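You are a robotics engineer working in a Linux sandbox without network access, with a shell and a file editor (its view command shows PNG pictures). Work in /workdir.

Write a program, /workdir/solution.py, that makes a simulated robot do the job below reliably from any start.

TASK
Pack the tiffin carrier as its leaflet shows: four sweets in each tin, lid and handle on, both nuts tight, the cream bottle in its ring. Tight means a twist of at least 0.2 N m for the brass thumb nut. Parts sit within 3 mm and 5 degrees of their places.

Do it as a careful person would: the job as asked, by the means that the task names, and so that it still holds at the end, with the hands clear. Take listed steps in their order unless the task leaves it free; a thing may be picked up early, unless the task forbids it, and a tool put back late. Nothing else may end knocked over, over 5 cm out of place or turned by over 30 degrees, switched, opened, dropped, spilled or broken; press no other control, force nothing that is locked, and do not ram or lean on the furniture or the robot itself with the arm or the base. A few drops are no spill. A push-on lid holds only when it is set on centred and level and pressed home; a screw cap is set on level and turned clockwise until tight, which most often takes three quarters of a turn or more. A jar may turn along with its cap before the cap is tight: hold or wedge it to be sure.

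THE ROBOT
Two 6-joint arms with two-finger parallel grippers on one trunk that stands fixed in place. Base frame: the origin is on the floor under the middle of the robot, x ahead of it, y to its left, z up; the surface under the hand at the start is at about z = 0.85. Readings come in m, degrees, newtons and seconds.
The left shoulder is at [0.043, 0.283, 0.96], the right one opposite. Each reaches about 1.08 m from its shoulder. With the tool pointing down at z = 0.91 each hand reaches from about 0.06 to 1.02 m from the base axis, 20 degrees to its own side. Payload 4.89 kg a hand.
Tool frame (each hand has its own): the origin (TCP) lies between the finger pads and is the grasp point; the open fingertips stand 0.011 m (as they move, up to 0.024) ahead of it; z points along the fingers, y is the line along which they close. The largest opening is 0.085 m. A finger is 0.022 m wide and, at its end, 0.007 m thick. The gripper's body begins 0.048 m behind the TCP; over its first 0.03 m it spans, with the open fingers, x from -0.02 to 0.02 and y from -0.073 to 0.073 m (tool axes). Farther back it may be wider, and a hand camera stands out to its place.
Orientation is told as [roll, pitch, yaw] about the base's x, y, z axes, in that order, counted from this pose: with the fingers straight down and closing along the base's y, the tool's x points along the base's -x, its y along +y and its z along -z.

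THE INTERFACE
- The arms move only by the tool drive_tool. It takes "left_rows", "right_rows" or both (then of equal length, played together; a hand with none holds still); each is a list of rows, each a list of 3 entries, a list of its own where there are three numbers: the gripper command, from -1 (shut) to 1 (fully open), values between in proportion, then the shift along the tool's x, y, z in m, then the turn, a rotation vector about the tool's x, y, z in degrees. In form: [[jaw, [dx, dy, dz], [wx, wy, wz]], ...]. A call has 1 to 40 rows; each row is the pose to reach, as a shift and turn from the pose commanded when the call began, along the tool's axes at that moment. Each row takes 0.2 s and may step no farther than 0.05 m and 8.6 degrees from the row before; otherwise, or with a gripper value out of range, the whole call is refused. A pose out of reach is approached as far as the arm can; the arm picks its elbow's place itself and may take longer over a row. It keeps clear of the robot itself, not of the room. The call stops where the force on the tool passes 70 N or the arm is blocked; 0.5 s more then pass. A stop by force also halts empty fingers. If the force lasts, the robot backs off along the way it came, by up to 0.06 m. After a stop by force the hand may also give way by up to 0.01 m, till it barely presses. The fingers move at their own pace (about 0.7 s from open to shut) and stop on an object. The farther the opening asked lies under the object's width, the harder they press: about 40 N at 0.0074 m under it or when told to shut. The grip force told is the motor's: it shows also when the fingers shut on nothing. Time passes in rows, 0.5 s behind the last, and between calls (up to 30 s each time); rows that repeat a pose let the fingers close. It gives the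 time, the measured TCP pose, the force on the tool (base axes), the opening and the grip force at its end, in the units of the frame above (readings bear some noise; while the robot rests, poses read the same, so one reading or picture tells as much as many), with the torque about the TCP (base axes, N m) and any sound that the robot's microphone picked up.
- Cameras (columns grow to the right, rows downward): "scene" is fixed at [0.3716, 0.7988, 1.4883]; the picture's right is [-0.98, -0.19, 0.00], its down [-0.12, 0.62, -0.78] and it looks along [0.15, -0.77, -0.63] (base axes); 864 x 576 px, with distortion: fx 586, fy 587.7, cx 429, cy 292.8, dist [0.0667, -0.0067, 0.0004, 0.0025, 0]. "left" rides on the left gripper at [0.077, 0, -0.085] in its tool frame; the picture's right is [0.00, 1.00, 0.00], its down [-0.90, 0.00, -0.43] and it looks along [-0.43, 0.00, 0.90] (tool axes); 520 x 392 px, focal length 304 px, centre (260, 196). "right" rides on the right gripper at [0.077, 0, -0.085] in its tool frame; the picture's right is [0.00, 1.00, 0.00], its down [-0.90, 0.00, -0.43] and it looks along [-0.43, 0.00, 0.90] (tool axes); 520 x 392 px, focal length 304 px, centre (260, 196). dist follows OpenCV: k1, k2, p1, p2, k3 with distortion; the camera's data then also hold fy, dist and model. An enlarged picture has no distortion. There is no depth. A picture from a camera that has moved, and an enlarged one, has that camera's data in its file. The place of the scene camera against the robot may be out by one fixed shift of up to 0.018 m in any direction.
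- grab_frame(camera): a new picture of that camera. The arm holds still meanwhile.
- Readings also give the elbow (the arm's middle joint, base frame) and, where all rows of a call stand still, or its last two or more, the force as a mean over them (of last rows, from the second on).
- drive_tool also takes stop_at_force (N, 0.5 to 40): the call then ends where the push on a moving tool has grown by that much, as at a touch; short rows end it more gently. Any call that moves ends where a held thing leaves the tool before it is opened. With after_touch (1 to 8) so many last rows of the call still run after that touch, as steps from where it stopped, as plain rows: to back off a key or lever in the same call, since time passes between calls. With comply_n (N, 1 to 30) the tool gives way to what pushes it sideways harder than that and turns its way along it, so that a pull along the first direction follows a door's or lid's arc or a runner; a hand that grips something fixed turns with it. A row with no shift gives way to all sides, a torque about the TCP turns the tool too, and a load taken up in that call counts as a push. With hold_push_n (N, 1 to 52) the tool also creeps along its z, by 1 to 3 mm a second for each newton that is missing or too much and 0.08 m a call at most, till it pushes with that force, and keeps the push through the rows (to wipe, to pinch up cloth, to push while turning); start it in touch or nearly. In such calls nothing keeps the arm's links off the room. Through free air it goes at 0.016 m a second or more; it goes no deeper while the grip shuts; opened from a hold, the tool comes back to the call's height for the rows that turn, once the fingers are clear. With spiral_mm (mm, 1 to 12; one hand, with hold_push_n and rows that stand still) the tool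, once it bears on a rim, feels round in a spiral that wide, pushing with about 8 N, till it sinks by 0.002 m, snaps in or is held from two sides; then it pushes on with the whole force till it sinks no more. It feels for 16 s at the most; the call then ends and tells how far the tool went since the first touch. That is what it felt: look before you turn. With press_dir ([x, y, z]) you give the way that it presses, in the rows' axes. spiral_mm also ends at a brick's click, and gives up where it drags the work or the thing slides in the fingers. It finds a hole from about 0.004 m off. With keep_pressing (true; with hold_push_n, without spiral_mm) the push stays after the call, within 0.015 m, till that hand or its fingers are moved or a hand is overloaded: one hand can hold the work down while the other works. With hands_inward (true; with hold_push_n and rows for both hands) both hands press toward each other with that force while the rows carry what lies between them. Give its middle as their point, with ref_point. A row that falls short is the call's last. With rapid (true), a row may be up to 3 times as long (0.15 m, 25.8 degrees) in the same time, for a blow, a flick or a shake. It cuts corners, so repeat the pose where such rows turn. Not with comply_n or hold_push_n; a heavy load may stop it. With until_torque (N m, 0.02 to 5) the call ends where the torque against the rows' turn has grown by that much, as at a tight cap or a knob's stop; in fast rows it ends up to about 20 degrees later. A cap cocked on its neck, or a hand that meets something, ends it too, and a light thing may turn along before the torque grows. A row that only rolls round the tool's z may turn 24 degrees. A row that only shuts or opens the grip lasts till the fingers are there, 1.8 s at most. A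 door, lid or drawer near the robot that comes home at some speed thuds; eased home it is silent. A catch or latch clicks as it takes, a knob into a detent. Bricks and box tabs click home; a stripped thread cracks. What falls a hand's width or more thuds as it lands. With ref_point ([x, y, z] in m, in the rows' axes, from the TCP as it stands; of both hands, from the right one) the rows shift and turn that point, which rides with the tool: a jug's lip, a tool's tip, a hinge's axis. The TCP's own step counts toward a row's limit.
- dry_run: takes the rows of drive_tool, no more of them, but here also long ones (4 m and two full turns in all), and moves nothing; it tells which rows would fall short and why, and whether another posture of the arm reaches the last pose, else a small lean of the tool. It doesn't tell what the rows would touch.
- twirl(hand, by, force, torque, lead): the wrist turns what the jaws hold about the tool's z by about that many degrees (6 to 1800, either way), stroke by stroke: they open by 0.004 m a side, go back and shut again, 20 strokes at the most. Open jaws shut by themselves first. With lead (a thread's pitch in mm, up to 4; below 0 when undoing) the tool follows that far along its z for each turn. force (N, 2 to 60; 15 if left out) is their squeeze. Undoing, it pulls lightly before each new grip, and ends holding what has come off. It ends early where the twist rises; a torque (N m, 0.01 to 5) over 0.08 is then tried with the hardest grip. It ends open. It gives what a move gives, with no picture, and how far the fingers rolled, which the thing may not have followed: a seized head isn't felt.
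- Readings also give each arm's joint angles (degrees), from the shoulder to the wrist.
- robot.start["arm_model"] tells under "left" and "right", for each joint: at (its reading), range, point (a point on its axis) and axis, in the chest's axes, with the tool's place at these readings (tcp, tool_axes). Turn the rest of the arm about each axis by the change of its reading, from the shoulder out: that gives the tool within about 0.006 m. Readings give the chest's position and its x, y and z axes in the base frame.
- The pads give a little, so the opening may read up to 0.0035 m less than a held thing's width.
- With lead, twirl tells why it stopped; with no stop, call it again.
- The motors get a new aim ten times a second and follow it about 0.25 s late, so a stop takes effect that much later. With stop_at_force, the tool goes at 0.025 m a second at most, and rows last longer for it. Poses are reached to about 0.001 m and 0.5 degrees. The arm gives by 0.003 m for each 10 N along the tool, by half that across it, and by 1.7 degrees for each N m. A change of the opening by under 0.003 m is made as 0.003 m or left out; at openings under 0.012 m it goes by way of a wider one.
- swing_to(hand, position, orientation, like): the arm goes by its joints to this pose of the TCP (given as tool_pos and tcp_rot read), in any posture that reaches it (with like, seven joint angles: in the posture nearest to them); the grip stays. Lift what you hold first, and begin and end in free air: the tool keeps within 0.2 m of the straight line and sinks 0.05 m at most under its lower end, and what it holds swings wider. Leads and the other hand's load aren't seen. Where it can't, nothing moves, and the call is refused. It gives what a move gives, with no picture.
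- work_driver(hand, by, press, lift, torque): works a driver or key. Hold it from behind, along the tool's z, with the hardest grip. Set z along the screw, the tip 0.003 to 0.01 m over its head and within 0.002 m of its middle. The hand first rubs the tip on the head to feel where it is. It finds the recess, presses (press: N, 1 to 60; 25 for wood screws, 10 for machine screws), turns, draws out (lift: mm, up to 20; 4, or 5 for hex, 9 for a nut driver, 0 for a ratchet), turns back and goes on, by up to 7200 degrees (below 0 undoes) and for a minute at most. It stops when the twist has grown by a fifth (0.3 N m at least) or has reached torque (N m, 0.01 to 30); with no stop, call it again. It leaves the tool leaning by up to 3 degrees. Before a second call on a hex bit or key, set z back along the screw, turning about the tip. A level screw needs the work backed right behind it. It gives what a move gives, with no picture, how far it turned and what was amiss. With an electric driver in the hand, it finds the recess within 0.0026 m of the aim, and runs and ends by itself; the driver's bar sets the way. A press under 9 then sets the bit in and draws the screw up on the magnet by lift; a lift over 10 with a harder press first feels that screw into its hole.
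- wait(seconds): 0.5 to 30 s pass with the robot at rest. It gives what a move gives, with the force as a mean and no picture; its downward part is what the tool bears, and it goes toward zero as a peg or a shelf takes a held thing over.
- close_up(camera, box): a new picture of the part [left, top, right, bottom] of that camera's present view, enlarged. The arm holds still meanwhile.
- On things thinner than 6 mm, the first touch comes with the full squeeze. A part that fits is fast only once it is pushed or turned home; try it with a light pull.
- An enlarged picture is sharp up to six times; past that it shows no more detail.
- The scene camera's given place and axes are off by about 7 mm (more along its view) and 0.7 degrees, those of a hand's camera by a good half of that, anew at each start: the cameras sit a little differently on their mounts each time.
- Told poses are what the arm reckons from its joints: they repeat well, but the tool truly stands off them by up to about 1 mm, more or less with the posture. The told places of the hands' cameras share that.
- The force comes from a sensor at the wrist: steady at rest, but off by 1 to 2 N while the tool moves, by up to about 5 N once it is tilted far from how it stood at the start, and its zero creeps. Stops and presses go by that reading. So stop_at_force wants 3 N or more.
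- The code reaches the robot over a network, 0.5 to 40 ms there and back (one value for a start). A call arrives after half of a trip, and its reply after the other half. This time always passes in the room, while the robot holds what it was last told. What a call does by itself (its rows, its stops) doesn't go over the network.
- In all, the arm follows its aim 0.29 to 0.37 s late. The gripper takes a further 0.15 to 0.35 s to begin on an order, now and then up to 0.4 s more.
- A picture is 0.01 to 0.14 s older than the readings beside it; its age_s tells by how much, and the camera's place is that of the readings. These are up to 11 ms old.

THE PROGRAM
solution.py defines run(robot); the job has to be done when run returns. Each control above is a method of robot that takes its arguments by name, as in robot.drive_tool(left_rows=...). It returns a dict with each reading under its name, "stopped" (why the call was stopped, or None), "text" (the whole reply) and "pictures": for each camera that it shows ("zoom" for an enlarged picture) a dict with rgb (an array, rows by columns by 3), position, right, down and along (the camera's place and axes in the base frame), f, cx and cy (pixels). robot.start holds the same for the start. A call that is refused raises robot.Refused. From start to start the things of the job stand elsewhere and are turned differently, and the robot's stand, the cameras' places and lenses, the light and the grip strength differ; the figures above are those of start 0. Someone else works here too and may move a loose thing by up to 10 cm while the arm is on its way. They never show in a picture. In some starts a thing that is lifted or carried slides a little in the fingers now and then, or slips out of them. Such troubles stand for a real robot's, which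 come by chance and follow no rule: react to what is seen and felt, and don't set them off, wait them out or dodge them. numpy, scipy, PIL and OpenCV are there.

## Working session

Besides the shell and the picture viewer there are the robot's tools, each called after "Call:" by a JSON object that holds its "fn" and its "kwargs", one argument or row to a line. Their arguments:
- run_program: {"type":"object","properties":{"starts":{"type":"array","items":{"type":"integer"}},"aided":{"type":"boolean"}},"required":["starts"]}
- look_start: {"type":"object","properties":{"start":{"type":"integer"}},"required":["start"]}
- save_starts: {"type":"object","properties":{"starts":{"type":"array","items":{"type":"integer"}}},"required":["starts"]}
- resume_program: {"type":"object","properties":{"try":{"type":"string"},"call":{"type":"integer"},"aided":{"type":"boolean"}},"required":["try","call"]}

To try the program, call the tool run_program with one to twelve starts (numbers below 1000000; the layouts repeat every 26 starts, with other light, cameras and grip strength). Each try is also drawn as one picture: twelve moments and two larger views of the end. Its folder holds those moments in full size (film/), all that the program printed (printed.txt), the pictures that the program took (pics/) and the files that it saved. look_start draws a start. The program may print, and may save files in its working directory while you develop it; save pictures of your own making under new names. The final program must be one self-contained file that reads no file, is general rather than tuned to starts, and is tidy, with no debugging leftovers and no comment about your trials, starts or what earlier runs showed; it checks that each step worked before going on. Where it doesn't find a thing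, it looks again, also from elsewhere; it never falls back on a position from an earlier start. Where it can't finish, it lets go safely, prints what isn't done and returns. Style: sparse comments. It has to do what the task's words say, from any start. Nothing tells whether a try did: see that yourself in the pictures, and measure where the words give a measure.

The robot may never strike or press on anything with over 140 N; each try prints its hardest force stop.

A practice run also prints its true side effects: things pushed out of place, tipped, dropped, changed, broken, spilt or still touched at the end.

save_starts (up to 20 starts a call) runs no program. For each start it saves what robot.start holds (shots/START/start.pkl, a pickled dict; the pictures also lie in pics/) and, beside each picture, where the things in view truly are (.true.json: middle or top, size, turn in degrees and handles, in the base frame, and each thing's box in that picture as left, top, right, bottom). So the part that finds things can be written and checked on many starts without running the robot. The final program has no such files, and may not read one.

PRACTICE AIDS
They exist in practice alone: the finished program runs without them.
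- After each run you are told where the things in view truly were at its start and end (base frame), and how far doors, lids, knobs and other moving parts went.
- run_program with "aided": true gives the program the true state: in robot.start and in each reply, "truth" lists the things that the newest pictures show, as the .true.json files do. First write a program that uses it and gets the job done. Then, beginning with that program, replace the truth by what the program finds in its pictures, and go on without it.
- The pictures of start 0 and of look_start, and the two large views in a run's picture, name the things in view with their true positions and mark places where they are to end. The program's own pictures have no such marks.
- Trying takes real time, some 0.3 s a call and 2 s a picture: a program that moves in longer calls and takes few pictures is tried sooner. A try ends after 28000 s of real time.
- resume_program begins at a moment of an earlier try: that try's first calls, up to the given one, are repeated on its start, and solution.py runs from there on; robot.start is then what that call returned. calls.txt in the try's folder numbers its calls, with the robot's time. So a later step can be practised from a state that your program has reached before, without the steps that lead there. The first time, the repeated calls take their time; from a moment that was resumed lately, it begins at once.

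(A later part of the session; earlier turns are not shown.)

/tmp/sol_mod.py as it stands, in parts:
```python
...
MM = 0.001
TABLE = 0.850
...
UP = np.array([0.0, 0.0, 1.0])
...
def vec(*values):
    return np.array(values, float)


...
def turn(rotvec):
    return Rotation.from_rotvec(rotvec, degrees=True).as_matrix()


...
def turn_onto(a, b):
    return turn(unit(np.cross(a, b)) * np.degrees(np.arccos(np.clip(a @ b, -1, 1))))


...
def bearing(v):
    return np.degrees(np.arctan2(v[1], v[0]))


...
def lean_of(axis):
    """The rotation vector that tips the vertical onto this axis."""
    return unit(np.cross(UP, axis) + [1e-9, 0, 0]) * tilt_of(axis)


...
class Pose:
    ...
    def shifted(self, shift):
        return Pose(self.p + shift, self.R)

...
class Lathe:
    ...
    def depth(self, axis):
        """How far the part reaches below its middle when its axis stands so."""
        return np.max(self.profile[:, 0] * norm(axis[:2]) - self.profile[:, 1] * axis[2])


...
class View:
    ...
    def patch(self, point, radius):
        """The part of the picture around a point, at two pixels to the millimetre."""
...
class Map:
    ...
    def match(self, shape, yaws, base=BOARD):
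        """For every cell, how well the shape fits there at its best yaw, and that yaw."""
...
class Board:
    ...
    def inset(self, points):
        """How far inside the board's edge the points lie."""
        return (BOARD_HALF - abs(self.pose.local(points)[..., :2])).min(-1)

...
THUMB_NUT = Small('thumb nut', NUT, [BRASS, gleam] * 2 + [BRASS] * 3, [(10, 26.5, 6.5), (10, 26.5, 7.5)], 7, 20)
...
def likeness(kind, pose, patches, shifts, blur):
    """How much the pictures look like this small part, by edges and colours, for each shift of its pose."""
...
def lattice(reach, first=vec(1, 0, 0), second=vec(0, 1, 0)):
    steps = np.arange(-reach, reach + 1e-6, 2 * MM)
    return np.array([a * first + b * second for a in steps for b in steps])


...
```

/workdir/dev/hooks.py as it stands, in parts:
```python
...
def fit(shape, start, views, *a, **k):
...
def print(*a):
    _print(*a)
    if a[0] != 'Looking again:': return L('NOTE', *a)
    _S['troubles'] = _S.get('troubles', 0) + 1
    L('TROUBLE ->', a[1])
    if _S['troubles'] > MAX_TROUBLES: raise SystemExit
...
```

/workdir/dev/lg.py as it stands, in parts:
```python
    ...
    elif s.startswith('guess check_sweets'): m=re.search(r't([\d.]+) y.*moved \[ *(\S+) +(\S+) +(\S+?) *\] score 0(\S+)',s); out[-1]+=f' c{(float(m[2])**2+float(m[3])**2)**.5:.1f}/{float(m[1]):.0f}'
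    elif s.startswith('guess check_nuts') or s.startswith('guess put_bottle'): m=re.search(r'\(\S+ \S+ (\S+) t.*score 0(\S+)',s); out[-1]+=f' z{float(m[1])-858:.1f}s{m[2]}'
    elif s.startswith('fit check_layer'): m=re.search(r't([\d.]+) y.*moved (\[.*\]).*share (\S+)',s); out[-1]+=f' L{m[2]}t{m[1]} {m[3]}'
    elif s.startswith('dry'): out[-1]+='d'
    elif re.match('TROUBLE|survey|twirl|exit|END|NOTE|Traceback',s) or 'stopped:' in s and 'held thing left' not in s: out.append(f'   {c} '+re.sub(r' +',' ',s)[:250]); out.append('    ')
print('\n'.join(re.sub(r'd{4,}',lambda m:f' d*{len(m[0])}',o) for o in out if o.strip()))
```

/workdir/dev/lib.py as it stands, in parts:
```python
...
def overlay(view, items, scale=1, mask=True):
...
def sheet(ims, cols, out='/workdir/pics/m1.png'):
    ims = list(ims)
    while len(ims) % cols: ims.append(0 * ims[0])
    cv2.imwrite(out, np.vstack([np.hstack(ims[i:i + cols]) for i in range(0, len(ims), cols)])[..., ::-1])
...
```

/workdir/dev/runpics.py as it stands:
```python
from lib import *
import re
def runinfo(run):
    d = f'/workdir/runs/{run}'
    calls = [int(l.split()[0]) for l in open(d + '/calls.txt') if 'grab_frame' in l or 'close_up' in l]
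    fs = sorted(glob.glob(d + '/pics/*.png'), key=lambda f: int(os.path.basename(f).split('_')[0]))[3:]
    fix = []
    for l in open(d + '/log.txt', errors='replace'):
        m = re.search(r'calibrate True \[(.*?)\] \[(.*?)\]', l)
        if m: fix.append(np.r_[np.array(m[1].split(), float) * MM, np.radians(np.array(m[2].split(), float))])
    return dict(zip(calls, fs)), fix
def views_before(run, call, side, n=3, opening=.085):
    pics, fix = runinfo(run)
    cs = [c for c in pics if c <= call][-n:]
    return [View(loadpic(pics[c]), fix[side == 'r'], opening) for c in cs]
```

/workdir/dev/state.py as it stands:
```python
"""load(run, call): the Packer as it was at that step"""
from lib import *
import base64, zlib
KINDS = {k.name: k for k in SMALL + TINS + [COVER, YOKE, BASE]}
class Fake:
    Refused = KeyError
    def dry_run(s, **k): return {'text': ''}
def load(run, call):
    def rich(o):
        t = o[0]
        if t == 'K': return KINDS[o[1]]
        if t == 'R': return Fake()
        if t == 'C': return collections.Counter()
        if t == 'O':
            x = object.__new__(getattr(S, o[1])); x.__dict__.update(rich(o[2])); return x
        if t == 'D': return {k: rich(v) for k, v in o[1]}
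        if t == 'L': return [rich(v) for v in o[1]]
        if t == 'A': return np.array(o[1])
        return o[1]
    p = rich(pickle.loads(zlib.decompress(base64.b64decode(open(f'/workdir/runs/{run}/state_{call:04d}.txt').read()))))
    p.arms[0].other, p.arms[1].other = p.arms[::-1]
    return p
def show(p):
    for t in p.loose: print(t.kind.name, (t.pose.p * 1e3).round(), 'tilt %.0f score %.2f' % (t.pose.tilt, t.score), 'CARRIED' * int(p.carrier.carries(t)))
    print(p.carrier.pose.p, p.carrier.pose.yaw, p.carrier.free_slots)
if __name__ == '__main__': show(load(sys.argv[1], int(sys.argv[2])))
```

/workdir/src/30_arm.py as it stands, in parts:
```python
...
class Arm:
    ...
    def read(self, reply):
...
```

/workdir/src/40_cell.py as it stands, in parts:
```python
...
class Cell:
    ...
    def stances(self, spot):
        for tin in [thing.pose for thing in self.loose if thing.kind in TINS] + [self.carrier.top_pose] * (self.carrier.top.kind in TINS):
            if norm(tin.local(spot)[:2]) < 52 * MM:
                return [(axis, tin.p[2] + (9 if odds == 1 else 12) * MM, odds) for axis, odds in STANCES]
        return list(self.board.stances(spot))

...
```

View /workdir/runs/026_start64/film.png

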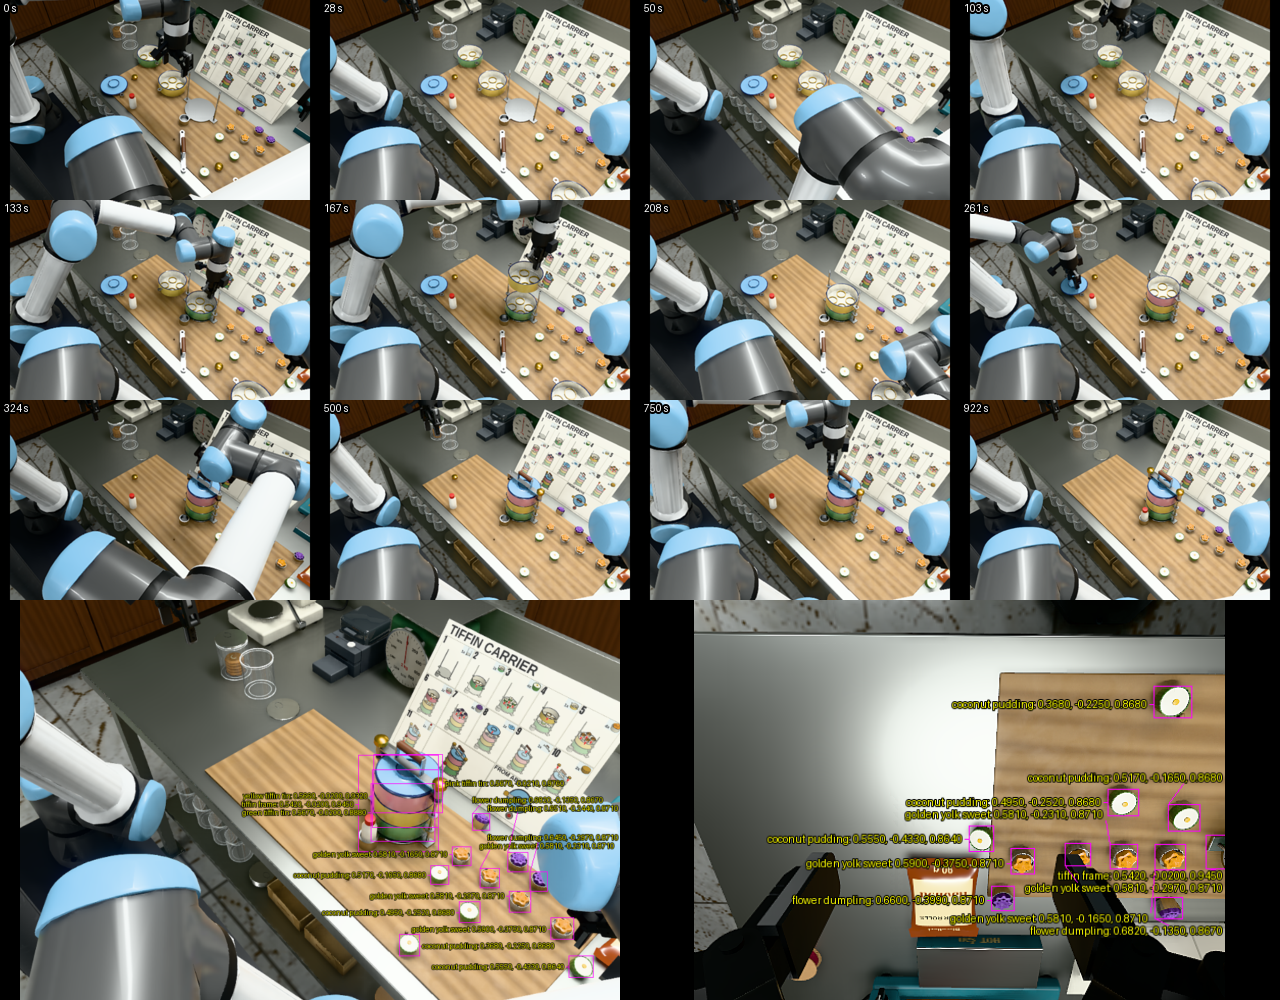

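```bash
cd /workdir; python3 - <<'E'
import re
s=open('dev/lg.py').read()
s=s.replace("s.startswith('guess check_nuts') or s.startswith('guess put_bottle')","re.match('guess check_(nuts|bottle)',s)").replace(r"r'\(\S+ \S+ (\S+) t.*score 0(\S+)',s); out[-1]+=f' z",r"r'\(\S+ \S+ (\S+) t.*score -?0(\S+)',s); out[-1]+=f' z")
s=s.replace("re.search(r'score 0(\\S+)',s)","re.search(r'score -?0(\\S+)',s)").replace("score 0(\\S+)',s); out[-1]+=f' c","score -?0(\\S+)',s); out[-1]+=f' c")
s=s.replace("out.append(f'   {c} '+re.sub(r' +',' ',s)[:250])","out.append(f'   {c} '+re.sub(r' +',' ',s).replace('the twist at the wrist rose to the torque asked for','MET').replace(' | gre 100 | yel 100 | pin 100 | lid 100 | han 100','')[:250])")
open('dev/lg.py','w').write(s)
E
for s in 64 58 56; do echo == $s; python3 dev/lg.py 026_start$s | cut -c1-260; done
```

```text
== 64
d
   132 survey coc 61 61/20 60 58 20 | gol 51 49 44 43 24/89 21/89 21/92 | flo 63/26 57 57 50 | thu 66 63 | cre 27/91/3
132/64s green : i0.93 l(616,366 t0) g4.0/20.3 T4.9 L[0.9 0.6 0.2]t0.0 0.97
164/143s yellow: i0.96 l(569,155 t0) g4.0/20.8 T5.1 L[0.4 0.2 0.4]t0.1 0.95
196/186s pink t: i0.95 r(394,-389 t0) g4.0/20.8 T5.2 L[ 0.6 -0.7  0.4]t0.1 0.92
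237/239s lid: i0.76 l(376,337 t0) g49.9/21.4 T4.6 L[-0.  -0.4 -0.6]t0.1 0.76
276/283s handle: i0.89 r(375,-113 t3) g15.7/22.4 T5.1 L[-0.1  0.3  0.4]t0.5 0.85
315/327s thumb : ithu.62 r(423,-243 t0) g25.9/18.6 .53 .52 .42 .45 T4.3
   348 twirl 1700 0.1 rolled 1060.0 strokes 7 None []
   349 twirl 640.0 0.1 rolled 640.0 strokes 5 None []
     z169.1s.00 z172.8s.48
357/484s thumb : ithu.66 l(477,314 t0) g26.4/18.9 .43 .40 .41 .45 T3.9
   389 twirl 1700 0.1 rolled 1030.0 strokes 7 None []
   390 twirl 670.0 0.1 rolled 670.0 strokes 5 None []
     z173.1s.54 z173.2s.50
398/647s cream :
   402 twirl 900 0.1 rolled 434.0 strokes 5 MET []
     z173.3s.55 z171.9s.50
   414 twirl 900 0.1 rolled 377.0 strokes 5 MET []
     z172.4s.56 z172.0s.51
   425 twirl 360 0.28 rolled 40.0 strokes 2 MET []
     z172.3s.56 z172.1s.50
   437 twirl 360 0.28 rolled 58.0 strokes 2 MET []
     z171.8s.55 z171.9s.53
   448 twirl 360 0.28 rolled 34.0 strokes 2 MET []
     z171.9s.56 z171.7s.53
   459 twirl 360 0.28 rolled 0.0 strokes 2 MET []
     z171.8s.56 z171.8s.51
466/874s cream : icre.15 icre.77 l(367,182 t0) g20.8/18.4 .52 .56 .70 .54 T9.9 z44.0s.52
   516 NOTE The carrier is packed.
   516 END
== 58
   128 survey coc 61 57 55/24 53 | gol 49 45 44 37 20/90 | flo 65/24 61 58 56 | thu 56 55 | cre 79
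128/68s green : i0.92 l(733,324 t0) g3.8/31.1 T4.6 L[-0.1 -0.4 -0.8]t0.3 0.94
164/146s yellow: i0.96 l(668,149 t0) g3.8/31.8 T4.4 L[ 0.1 -0.4 -0.6]t0.1 0.95
202/197s pink t: i0.96 r(505,-340 t0) g3.8/31.8 T4.9 L[-0.2 -0.4  0.2]t0.2 0.92
240/251s lid: i0.76 l(487,350 t0) g50.0/30.2 T4.2 L[ 0.2 -0.5 -0.9]t0.2 0.73
277/298s handle: i0.97 r(483,-135 t0) g15.7/31.2 T7.8 T4.3 L[ 0.4 -0.8 -0.2]t0.7 0.85
317/349s thumb : ithu.62 l(542,116 t0) g25.9/27.2 .41 .49 .47 .46 T3.4
   348 twirl 1700 0.1 rolled 1020.0 strokes 7 None []
   349 twirl 680.0 0.1 rolled 680.0 strokes 5 None []
     z171.6s.51 z169.6s.00
359/514s thumb : ithu.62 r(478,90 t0) g26.2/20.8 .44 .45
   382 TROUBLE -> the right arm did not arrive (stopped in row 7 (right hand): the held thing left the tool; the commanded pose is now the measured one)
   471 survey coc 62 56 53/17 53 | gol 55 53 51 30 | flo 58 58 55 48/23 | thu 33/179 | cre 77
     z172.1s.50 z169.1s.00
479/594s thumb : ithu.58 r(477,137 t180) g26.2/27.6 .65 .72 .56 T2.7 ASIDE
505/647s thumb : ithu.45 r(531,49 t86) g26.2/20.8 .29 .32 .35 T2.7 ASIDE
531/690s thumb : ithu.61 r(529,49 t0) g25.9/21.3 .47 .45 .43 .41 T4.6
   559 twirl 1700 0.1 rolled 1040.0 strokes 7 None []
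   560 twirl 660.0 0.1 rolled 660.0 strokes 5 None []
     z172.9s.54 z173.3s.52
568/851s cream :
   572 twirl 900 0.1 rolled 457.0 strokes 5 MET []
     z172.9s.55 z171.7s.52
   585 twirl 900 0.1 rolled 386.0 strokes 5 MET []
     z170.7s.47 z170.5s.49
   600 twirl 360 0.28 rolled 7.0 strokes 2 MET []
   607 TROUBLE -> the carrier is not where it was
   698 survey coc 57 57/19 57 55 | gol 49 44 38 29 | flo 60 56 54 35/22 | cre 77
     z170.7s.50 z170.8s.50
706/1046s cream :
   712 twirl 900 0.1 rolled 5.0 strokes 2 MET []
     z171.6s.54 z171.5s.53
   725 twirl 900 0.1 rolled 0.0 strokes 2 MET []
     z170.9s.50 z170.8s.48
   740 twirl 360 0.28 rolled 17.0 strokes 2 MET []
   747 TROUBLE -> the carrier is not where it was
   838 survey coc 64 60 59/20 55 | gol 48 41 37 31 21/89 21/92 | flo 65/22 60 57 56 23/82 | cre 
     z170.9s.50 z170.8s.49 z40.5s.00
852/1196s cream :
   856 twirl 900 0.1 rolled 0.0 strokes 2 MET []
     z171.2s.50 z171.1s.48
   871 twirl 900 0.1 rolled 0.0 strokes 2 MET []
     z171.9s.54 z171.8s.50
   884 twirl 360 0.28 rolled 50.0 strokes 2 MET []
     z170.3s.50 z170.6s.47
   899 twirl 360 0.28 rolled 8.0 strokes 2 MET []
   906 TROUBLE -> the carrier is not where it was
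   995 survey coc 61 57 56 55/23 | gol 55 53 51 33 20/86 | flo 59 59 54 35/23 | cre 78
     z170.7s.49 z170.7s.45
1003/1372s cream :
   1009 twirl 900 0.1 rolled 0.0 strokes 2 MET []
     z171.9s.54 z172.0s.46
   1023 twirl 900 0.1 rolled 0.0 strokes 2 MET []
     z170.6s.48 z170.9s.43
   1038 twirl 360 0.28 rolled 7.0 strokes 2 MET []
     z178.0s.13 z168.4s.14
   1047 TROUBLE -> the nuts are not tight
   1047 exit
   1047 END
== 56
d
   129 survey coc 64 59 57 54 | gol 59 57 53 51/26 22/90 20/85 | flo 65/25 62 50 40 21/84 | thu 66 39/85 | cre 77
129/64s green : i0.93 l(658,328 t0) g4.0/18.9 T5.6 L[ 0.   0.2 -0.1]t0.1 0.97
163/142s yellow: i0.96 l(620,104 t0) g4.0/18.7 T5.4 L[0.1 0.7 0.6]t0.1 0.95
198/190s pink t: d*10 i0.95 r(422,-423 t0) g4.0/19.1 T5.4 L[0.4 0.2 0.2]t0.1 0.92
246/243s lid: i0.80 l(421,250 t1) g50.0/18.8 T5. L[-0.2 -0.   0.2]t0.2 0.78
285/286s handle: i0.95 r(496,-246 t0) g15.6/18.2 T15.3 T14.8 T14.4 T3.4 L[ 0.3  0.1 -0.1]t0.6 0.86
324/337s thumb : ithu.65 l(507,72 t0) g26.8/21.8 .47 .47 .47 .45 T4.5
   356 twirl 1700 0.1 rolled 1030.0 strokes 7 None []
   357 twirl 670.0 0.1 rolled 670.0 strokes 5 None []
     z173.2s.57 z175.6s.00
367/496s thumb : ithu.26
   384 TROUBLE -> the thumb nut is no longer there
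   476 survey coc 67 64 59 56 | gol 58 57 50 | flo 59 54 46/24 31 | thu 21 | cre 74 22/88
     z172.8s.56 z173.0s.00
483/564s thumb : ithu.27 iflo.16 igol.16 igol.54 igol.16 igol.15
   528 TROUBLE -> the next part was not found where it can be taken
   618 survey coc 63 62 61 59 | gol 55 54 49 30/26 21/21 | flo 57 44/25 43 41 | thu 41/85 | cre 79
     z173.1s.56 z173.5s.00
625/664s thumb : ithu.26
   641 TROUBLE -> the thumb nut is no longer there
   731 survey coc 64 63 57 53 | gol 56 56 51 23/24 | flo 65/24 62 41 35 | thu 37/86 | cre 76
     z172.7s.56 z172.4s.00
738/728s thumb : ithu.25
   754 TROUBLE -> the thumb nut is no longer there
   846 survey coc 67 63 58 58 | gol 59 57 55 | flo 60 53 44/24 30 | thu 33/86 | cre 75
     z173.0s.57 z173.3s.00
853/796s thumb : ithu.25
   869 TROUBLE -> the thumb nut is no longer there
   869 exit
   869 END
```

```bash
cd /workdir; for s in 58 60 56 64; do stat -c '%y' runs/026_start$s/film.png | cut -c12-19; done; python3 dev/lg.py 026_start58 560 760 -v 'twirl|fit measure|fit find' | cut -c1-130 | awk 'NR<=34'; python3 dev/lg.py 026_start64 398 466 -v 'twirl|fit measure' | cut -c1-110 | grep -v 't0.0 y'
```

```text
00:00:00
00:00:00
00:00:00
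00:00:00
560 twirl 660.0 0.1 rolled 660.0 strokes 5 None []
568 fit measure (663.3 -26.3 1004.2 t0.5 y90.1) moved [ 0.1 -0.6 0.2] 0.2 share 0.72
572 twirl 900 0.1 rolled 457.0 strokes 5 the twist at the wrist rose to the torque asked for []
579 fit measure (663.3 -26.9 1004.5 t0.7 y90.6) moved [ 0.1 -0.6 0.3] 0.6 share 0.74
585 twirl 900 0.1 rolled 386.0 strokes 5 the twist at the wrist rose to the torque asked for []
594 fit measure (662.3 -26.9 1003.2 t0.6 y90.5) moved [-1. -0. -1.3] 0.3 share 0.70
600 twirl 360 0.28 rolled 7.0 strokes 2 the twist at the wrist rose to the torque asked for []
607 fit measure (665.8 -25.9 1003.6 t2.6 y89.8) moved [3.5 1. 0.4] 2.2 share 0.40
698 fit find (667.2 -25.9 1004.1 t0.7 y85.9) moved [0.1 0. 0.1] 0.3 share 0.52
706 fit measure (666.9 -26.3 1003.2 t0.7 y86.5) moved [-0.3 -0.4 0.1] 0.6 share 0.72
712 twirl 900 0.1 rolled 5.0 strokes 2 the twist at the wrist rose to the torque asked for []
719 fit measure (667.8 -26.0 1003.8 t0.5 y86.8) moved [0.9 0.3 0.6] 0.3 share 0.76
725 twirl 900 0.1 rolled 0.0 strokes 2 the twist at the wrist rose to the torque asked for []
734 fit measure (666.7 -26.5 1003.4 t0.6 y86.5) moved [-1.1 -0.5 -0.4] 0.2 share 0.76
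740 twirl 360 0.28 rolled 17.0 strokes 2 the twist at the wrist rose to the torque asked for []
747 fit measure (669.9 -26.2 1003.3 t1.8 y86.3) moved [ 3.2 0.2 -0.2] 1.4 share 0.35
398 fit measure (564.8 -21.3 1003.9 t0.5 y89.2) moved [0.2 0.3 0.1] 0.6 share 0.81
402 twirl 900 0.1 rolled 434.0 strokes 5 the twist at the wrist rose to the torque asked for []
409 fit measure (564.6 -22.4 1004.3 t0.4 y89.2) moved [-0.1 -1.1 0.4] 0.5 share 0.83
414 twirl 900 0.1 rolled 377.0 strokes 5 the twist at the wrist rose to the torque asked for []
421 fit measure (564.6 -21.4 1004.1 t0.5 y89.0) moved [-0. 1. -0.3] 0.4 share 0.83
425 twirl 360 0.28 rolled 40.0 strokes 2 the twist at the wrist rose to the torque asked for []
432 fit measure (565.0 -21.0 1004.1 t0.5 y88.6) moved [ 0.4 0.3 -0. ] 0.4 share 0.80
437 twirl 360 0.28 rolled 58.0 strokes 2 the twist at the wrist rose to the torque asked for []
444 fit measure (565.0 -20.9 1003.8 t0.5 y88.4) moved [-0. 0.1 -0.2] 0.2 share 0.81
448 twirl 360 0.28 rolled 34.0 strokes 2 the twist at the wrist rose to the torque asked for []
455 fit measure (565.2 -21.0 1003.7 t0.5 y88.2) moved [ 0.2 -0.1 -0.1] 0.3 share 0.82
459 twirl 360 0.28 rolled 0.0 strokes 2 the twist at the wrist rose to the torque asked for []
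466 fit measure (565.2 -20.8 1003.7 t0.5 y87.9) moved [0. 0.2 0. ] 0.2 share 0.82
```

```bash
cd /workdir; cat dev/ov.py; python3 dev/ov.py 026_start56 367 385; sed -n '590,610p' runs/026_start58/calls.txt | tr '\n' ';'
```

```text
"""ov.py RUN from to [pattern]: sheet of overlays"""
import sys, glob, cv2, numpy as np, re
run, a, b = sys.argv[1], int(sys.argv[2]), int(sys.argv[3]); pat = sys.argv[4] if len(sys.argv) > 4 else ''
fs = [f for f in sorted(glob.glob(f'/workdir/runs/{run}/ov_*.jpg')) if a <= int(f.split('ov_')[1][:4]) <= b and re.search(pat, f.split('ov_')[1])]
rows, row, W = [], [], 1750
for f in fs:
    im = cv2.imread(f)
    if sum(i.shape[1] for i in row) + im.shape[1] > W: rows.append(row); row = []
    row.append(im)
rows.append(row); rows = [np.hstack(r) for r in rows[:5]]; w = max(r.shape[1] for r in rows)
cv2.imwrite('/workdir/pics/m1.png', np.vstack([np.pad(r, ((0, 0), (0, w - r.shape[1]), (0, 0))) for r in rows])); print(len(fs))
7
590 964.1 s drive_tool;591 964.1 s close_up;592 964.2 s dry_run;593 965.9 s drive_tool;594 965.9 s close_up;595 970.1 s drive_tool;596 973.9 s drive_tool;597 973.9 s close_up;598 975.0 s drive_tool;599 977.3 s drive_tool;600 990.4 s twirl;601 991.9 s drive_tool;602 993.8 s drive_tool;603 993.9 s close_up;604 995.6 s drive_tool;605 995.6 s close_up;606 997.3 s drive_tool;607 997.4 s close_up;608 999.1 s drive_tool;609 999.2 s grab_frame;610 999.2 s close_up;
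```

View /workdir/pics/m1.png

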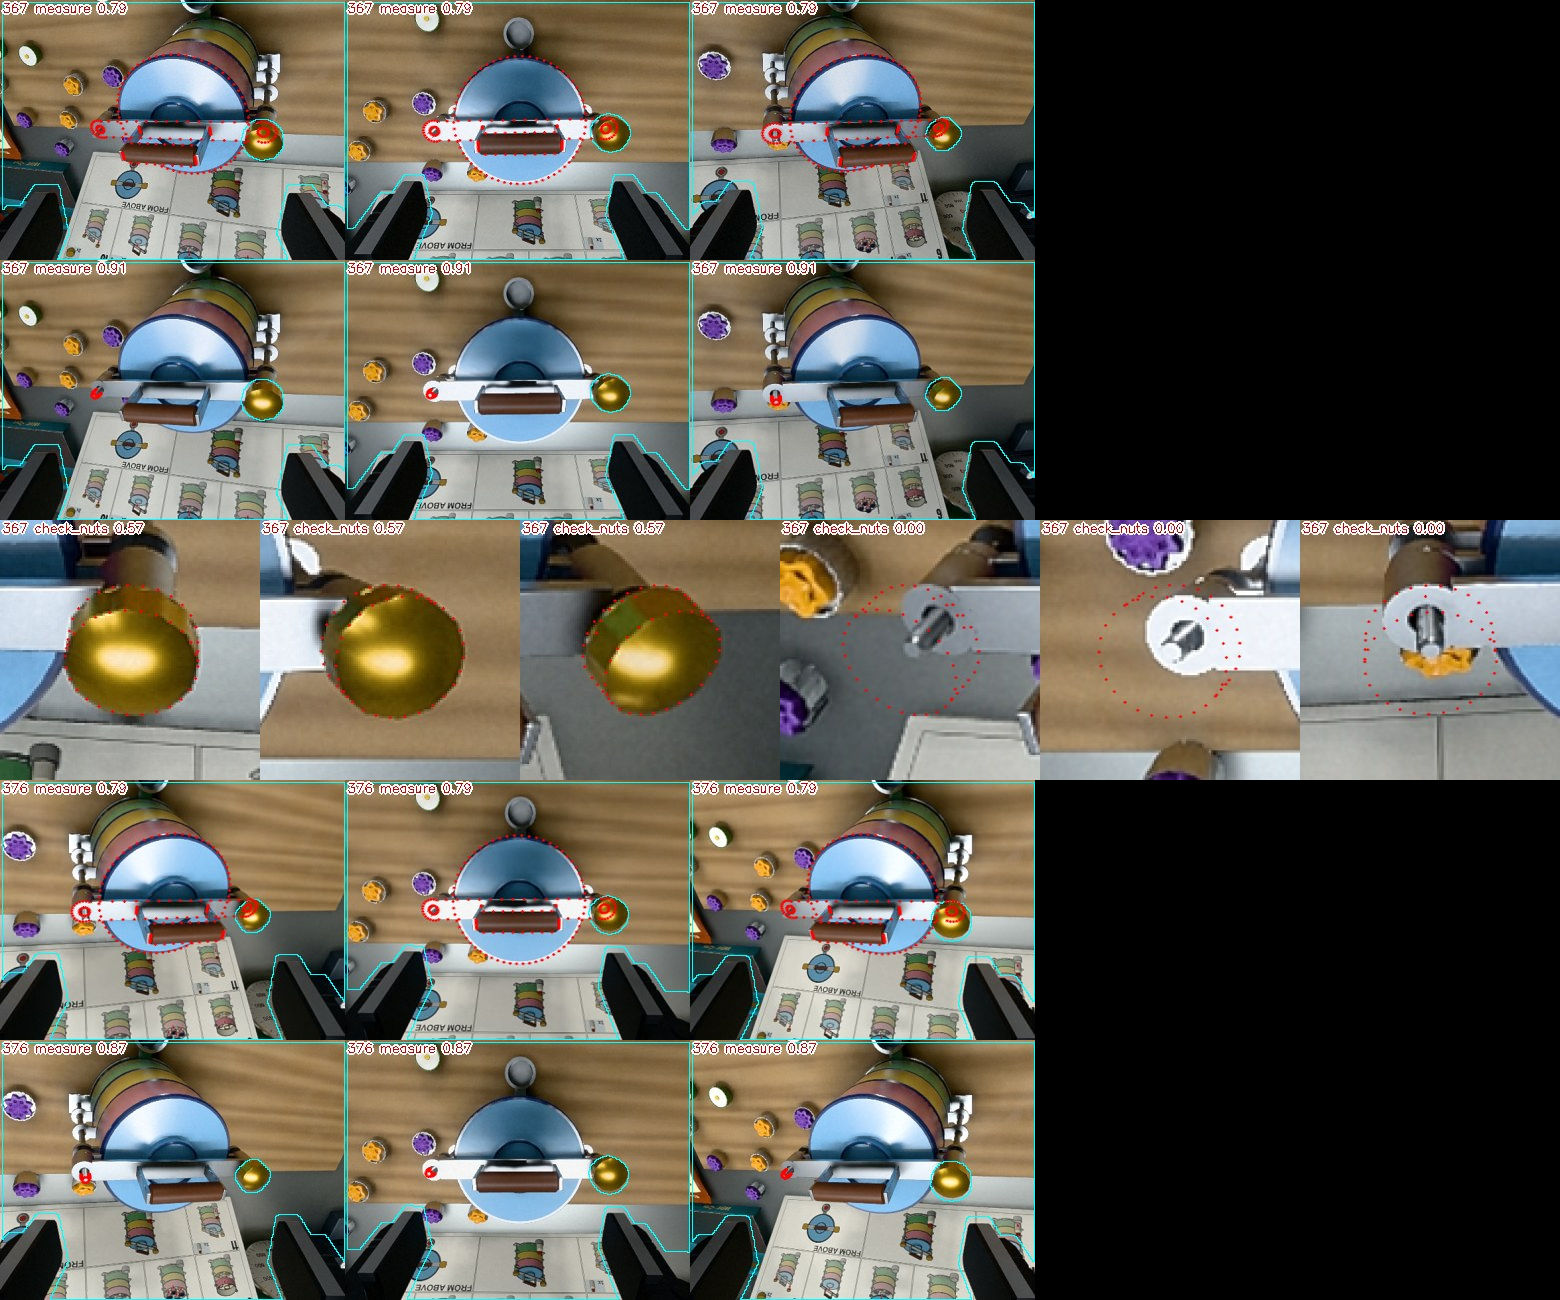

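```bash
cd /workdir; python3 - <<'E'
import glob,cv2,numpy as np
fs=[f for r in ('026_start56','026_start58') for f in sorted(glob.glob(f'runs/{r}/ov_*inspect*.jpg'))]
sel=[f for f in fs if ('start56' in f and int(f.split('ov_')[1][:4]) in range(380,390)) or ('start58' in f and int(f.split('ov_')[1][:4]) in range(510,525))]
print(sel)
cv2.imwrite('pics/m1.png',np.vstack([cv2.imread(f) for f in sel]))
E
python3 dev/lg.py 026_start56 376 385 -v 'identify'; python3 dev/lg.py 026_start58 505 525 -v 'identify'; python3 dev/lg.py 026_start64 100 500 -v 'identify.*cream'
```

```text
['runs/026_start56/ov_0384_0097_inspect.jpg', 'runs/026_start58/ov_0517_0119_inspect.jpg']
384 identify inspect thumb nut (373.4 33.1 860.0 t0.1 y0.0) score 0.26 
517 identify inspect thumb nut (530.9 49.2 871.6 t85.6 y-0.7) score 0.45 
132 identify find_small cream bottle (366.4 191.9 896.6 t22.3 y0.4) score 0.16 
132 identify find_small cream bottle (367.4 181.5 895.2 t0.2 y-0.0) score 0.73 
132 identify find_small cream bottle (734.2 114.5 867.6 t91.3 y2.2) score 0.27 
474 identify inspect cream bottle (740.9 118.9 867.7 t85.6 y0.4) score 0.15 
484 identify inspect cream bottle (367.3 181.5 895.7 t0.2 y-0.0) score 0.77 
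```

View /workdir/pics/m1.png

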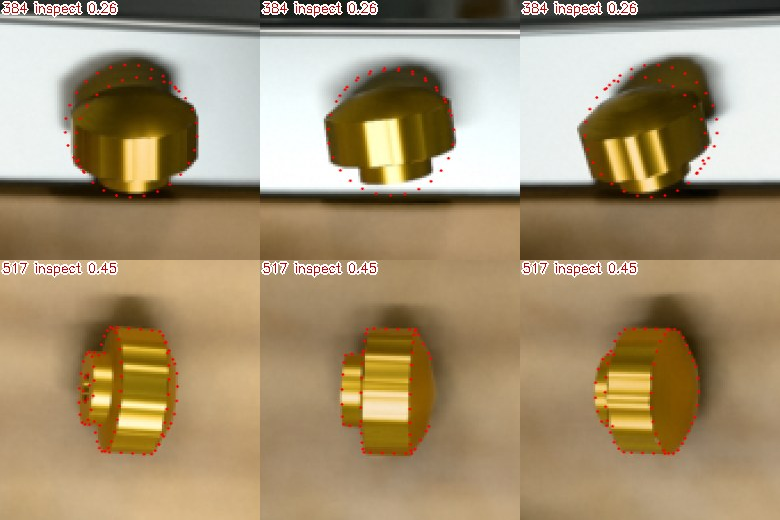

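```bash
cd /workdir/dev; export OMP_NUM_THREADS=1 OPENBLAS_NUM_THREADS=1
cat > t30.py <<'E'
from runpics import *
from state import load, show
p = load('026_start56', 367)
th = [t for t in p.loose if t.kind is THUMB_NUT][0]
print(th.pose.p, th.pose.tilt, bearing(th.pose.axis), th.score, p.board.inset(th.pose.p))
ims = []
for side in 'lr':
    views = views_before('026_start56', 384, side, 3)
    kind = THUMB_NUT
    patches = [v.patch(th.pose.p, kind.radius + .026) for v in views]
    res = []
    for axis, ground, odds in p.stances(th.pose.p):
        pose = Pose([*th.pose.p[:2], ground + kind.shape.depth(axis)], turn(lean_of(axis)))
        sh = lattice(12 * MM); s = likeness(kind, pose, patches, sh, 1.0)
        res.append((s.max() * odds, s.max(), pose.shifted(sh[s.argmax()]), odds))
    res.sort(key=lambda e: -e[0])
    for r in res[:6]:
        q, _ = fit(kind.shape, r[2], patches, (2, 2, 1.5, 8, 8, 8), (2.5, 1.5))
        print(side, '%.2f %.2f' % r[:2], (r[2].p * 1e3).round(), '%.0f %.0f' % (r[2].tilt, bearing(r[2].axis)), '->', (q.p * 1e3).round(1), '%.0f %.0f' % (q.tilt, bearing(q.axis)), '%.2f' % likeness(kind, q, patches, np.zeros((1, 3)), .5)[0])
    for tilt in (75, 86, 100):
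        ax = turn_onto(UP, -vec(1,0,0)) @ UP; ax = turn(vec(0, -tilt, 0)) @ UP
        pose = Pose([*th.pose.p[:2], TABLE + kind.shape.depth(ax)], turn(lean_of(ax)))
        s = likeness(kind, pose, patches, sh, 1.0); q, _ = fit(kind.shape, pose.shifted(sh[s.argmax()]), patches, (2, 2, 1.5, 8, 8, 8), (2.5, 1.5))
        print('  ', tilt, '%.2f' % s.max(), (q.p * 1e3).round(1), '%.0f %.0f' % (q.tilt, bearing(q.axis)), '%.2f' % likeness(kind, q, patches, np.zeros((1, 3)), .5)[0])
    ims += [overlay(v, [(kind.shape, q)], 2) for v in patches]
sheet(ims, 3)
E
python3 t30.py
```

```text
[0.37 0.03 0.86] 85.1703418348736 -171.89679060822988 0.386090807292021 -0.0156449493158535
l 0.22 0.22 [370.  29. 860.] 0 0 -> [369.9  28.4 859.1] 1 -20 0.28
l 0.22 0.23 [368.  27. 864.] 48 -150 -> [367.5  27.3 862.9] 50 -147 0.27
l 0.21 0.22 [370.  29. 862.] 24 150 -> [369.4  28.6 861.9] 24 149 0.23
l 0.20 0.21 [368.  29. 862.] 24 -180 -> [367.4  27.9 860.6] 20 -172 0.26
l 0.20 0.21 [368.  27. 862.] 24 -150 -> [367.1  27.6 861.3] 21 -149 0.27
l 0.19 0.24 [370.  29. 860.] 180 -90 -> [369.9  28.8 859.1] 178 160 0.26
   75 0.18 [369.3  28.7 864. ] 75 -178 0.25
   86 0.17 [368.   27.6 862.9] 85 -174 0.29
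   100 0.15 [369.1  28.2 863.6] 94 -179 0.21
r 0.24 0.24 [374.  33. 860.] 0 0 -> [373.3  33.  859.8] 6 2 0.27
r 0.23 0.24 [374.  33. 862.] 24 -180 -> [373.8  32.9 861.5] 26 -178 0.26
r 0.23 0.24 [374.  33. 862.] 24 150 -> [372.8  32.5 862.5] 25 149 0.26
r 0.23 0.24 [374.  33. 862.] 24 -150 -> [372.8  33.1 862.1] 22 -153 0.26
r 0.22 0.23 [374.  33. 864.] 48 -150 -> [373.1  33.  863.7] 48 -149 0.28
r 0.21 0.22 [374.  33. 864.] 48 -180 -> [374.1  32.8 863.1] 48 -179 0.27
   75 0.21 [373.8  33.  863.7] 76 -174 0.31
   86 0.22 [373.2  32.9 863.8] 86 -173 0.40
   100 0.16 [376.3  33.  865. ] 101 -179 0.18
```

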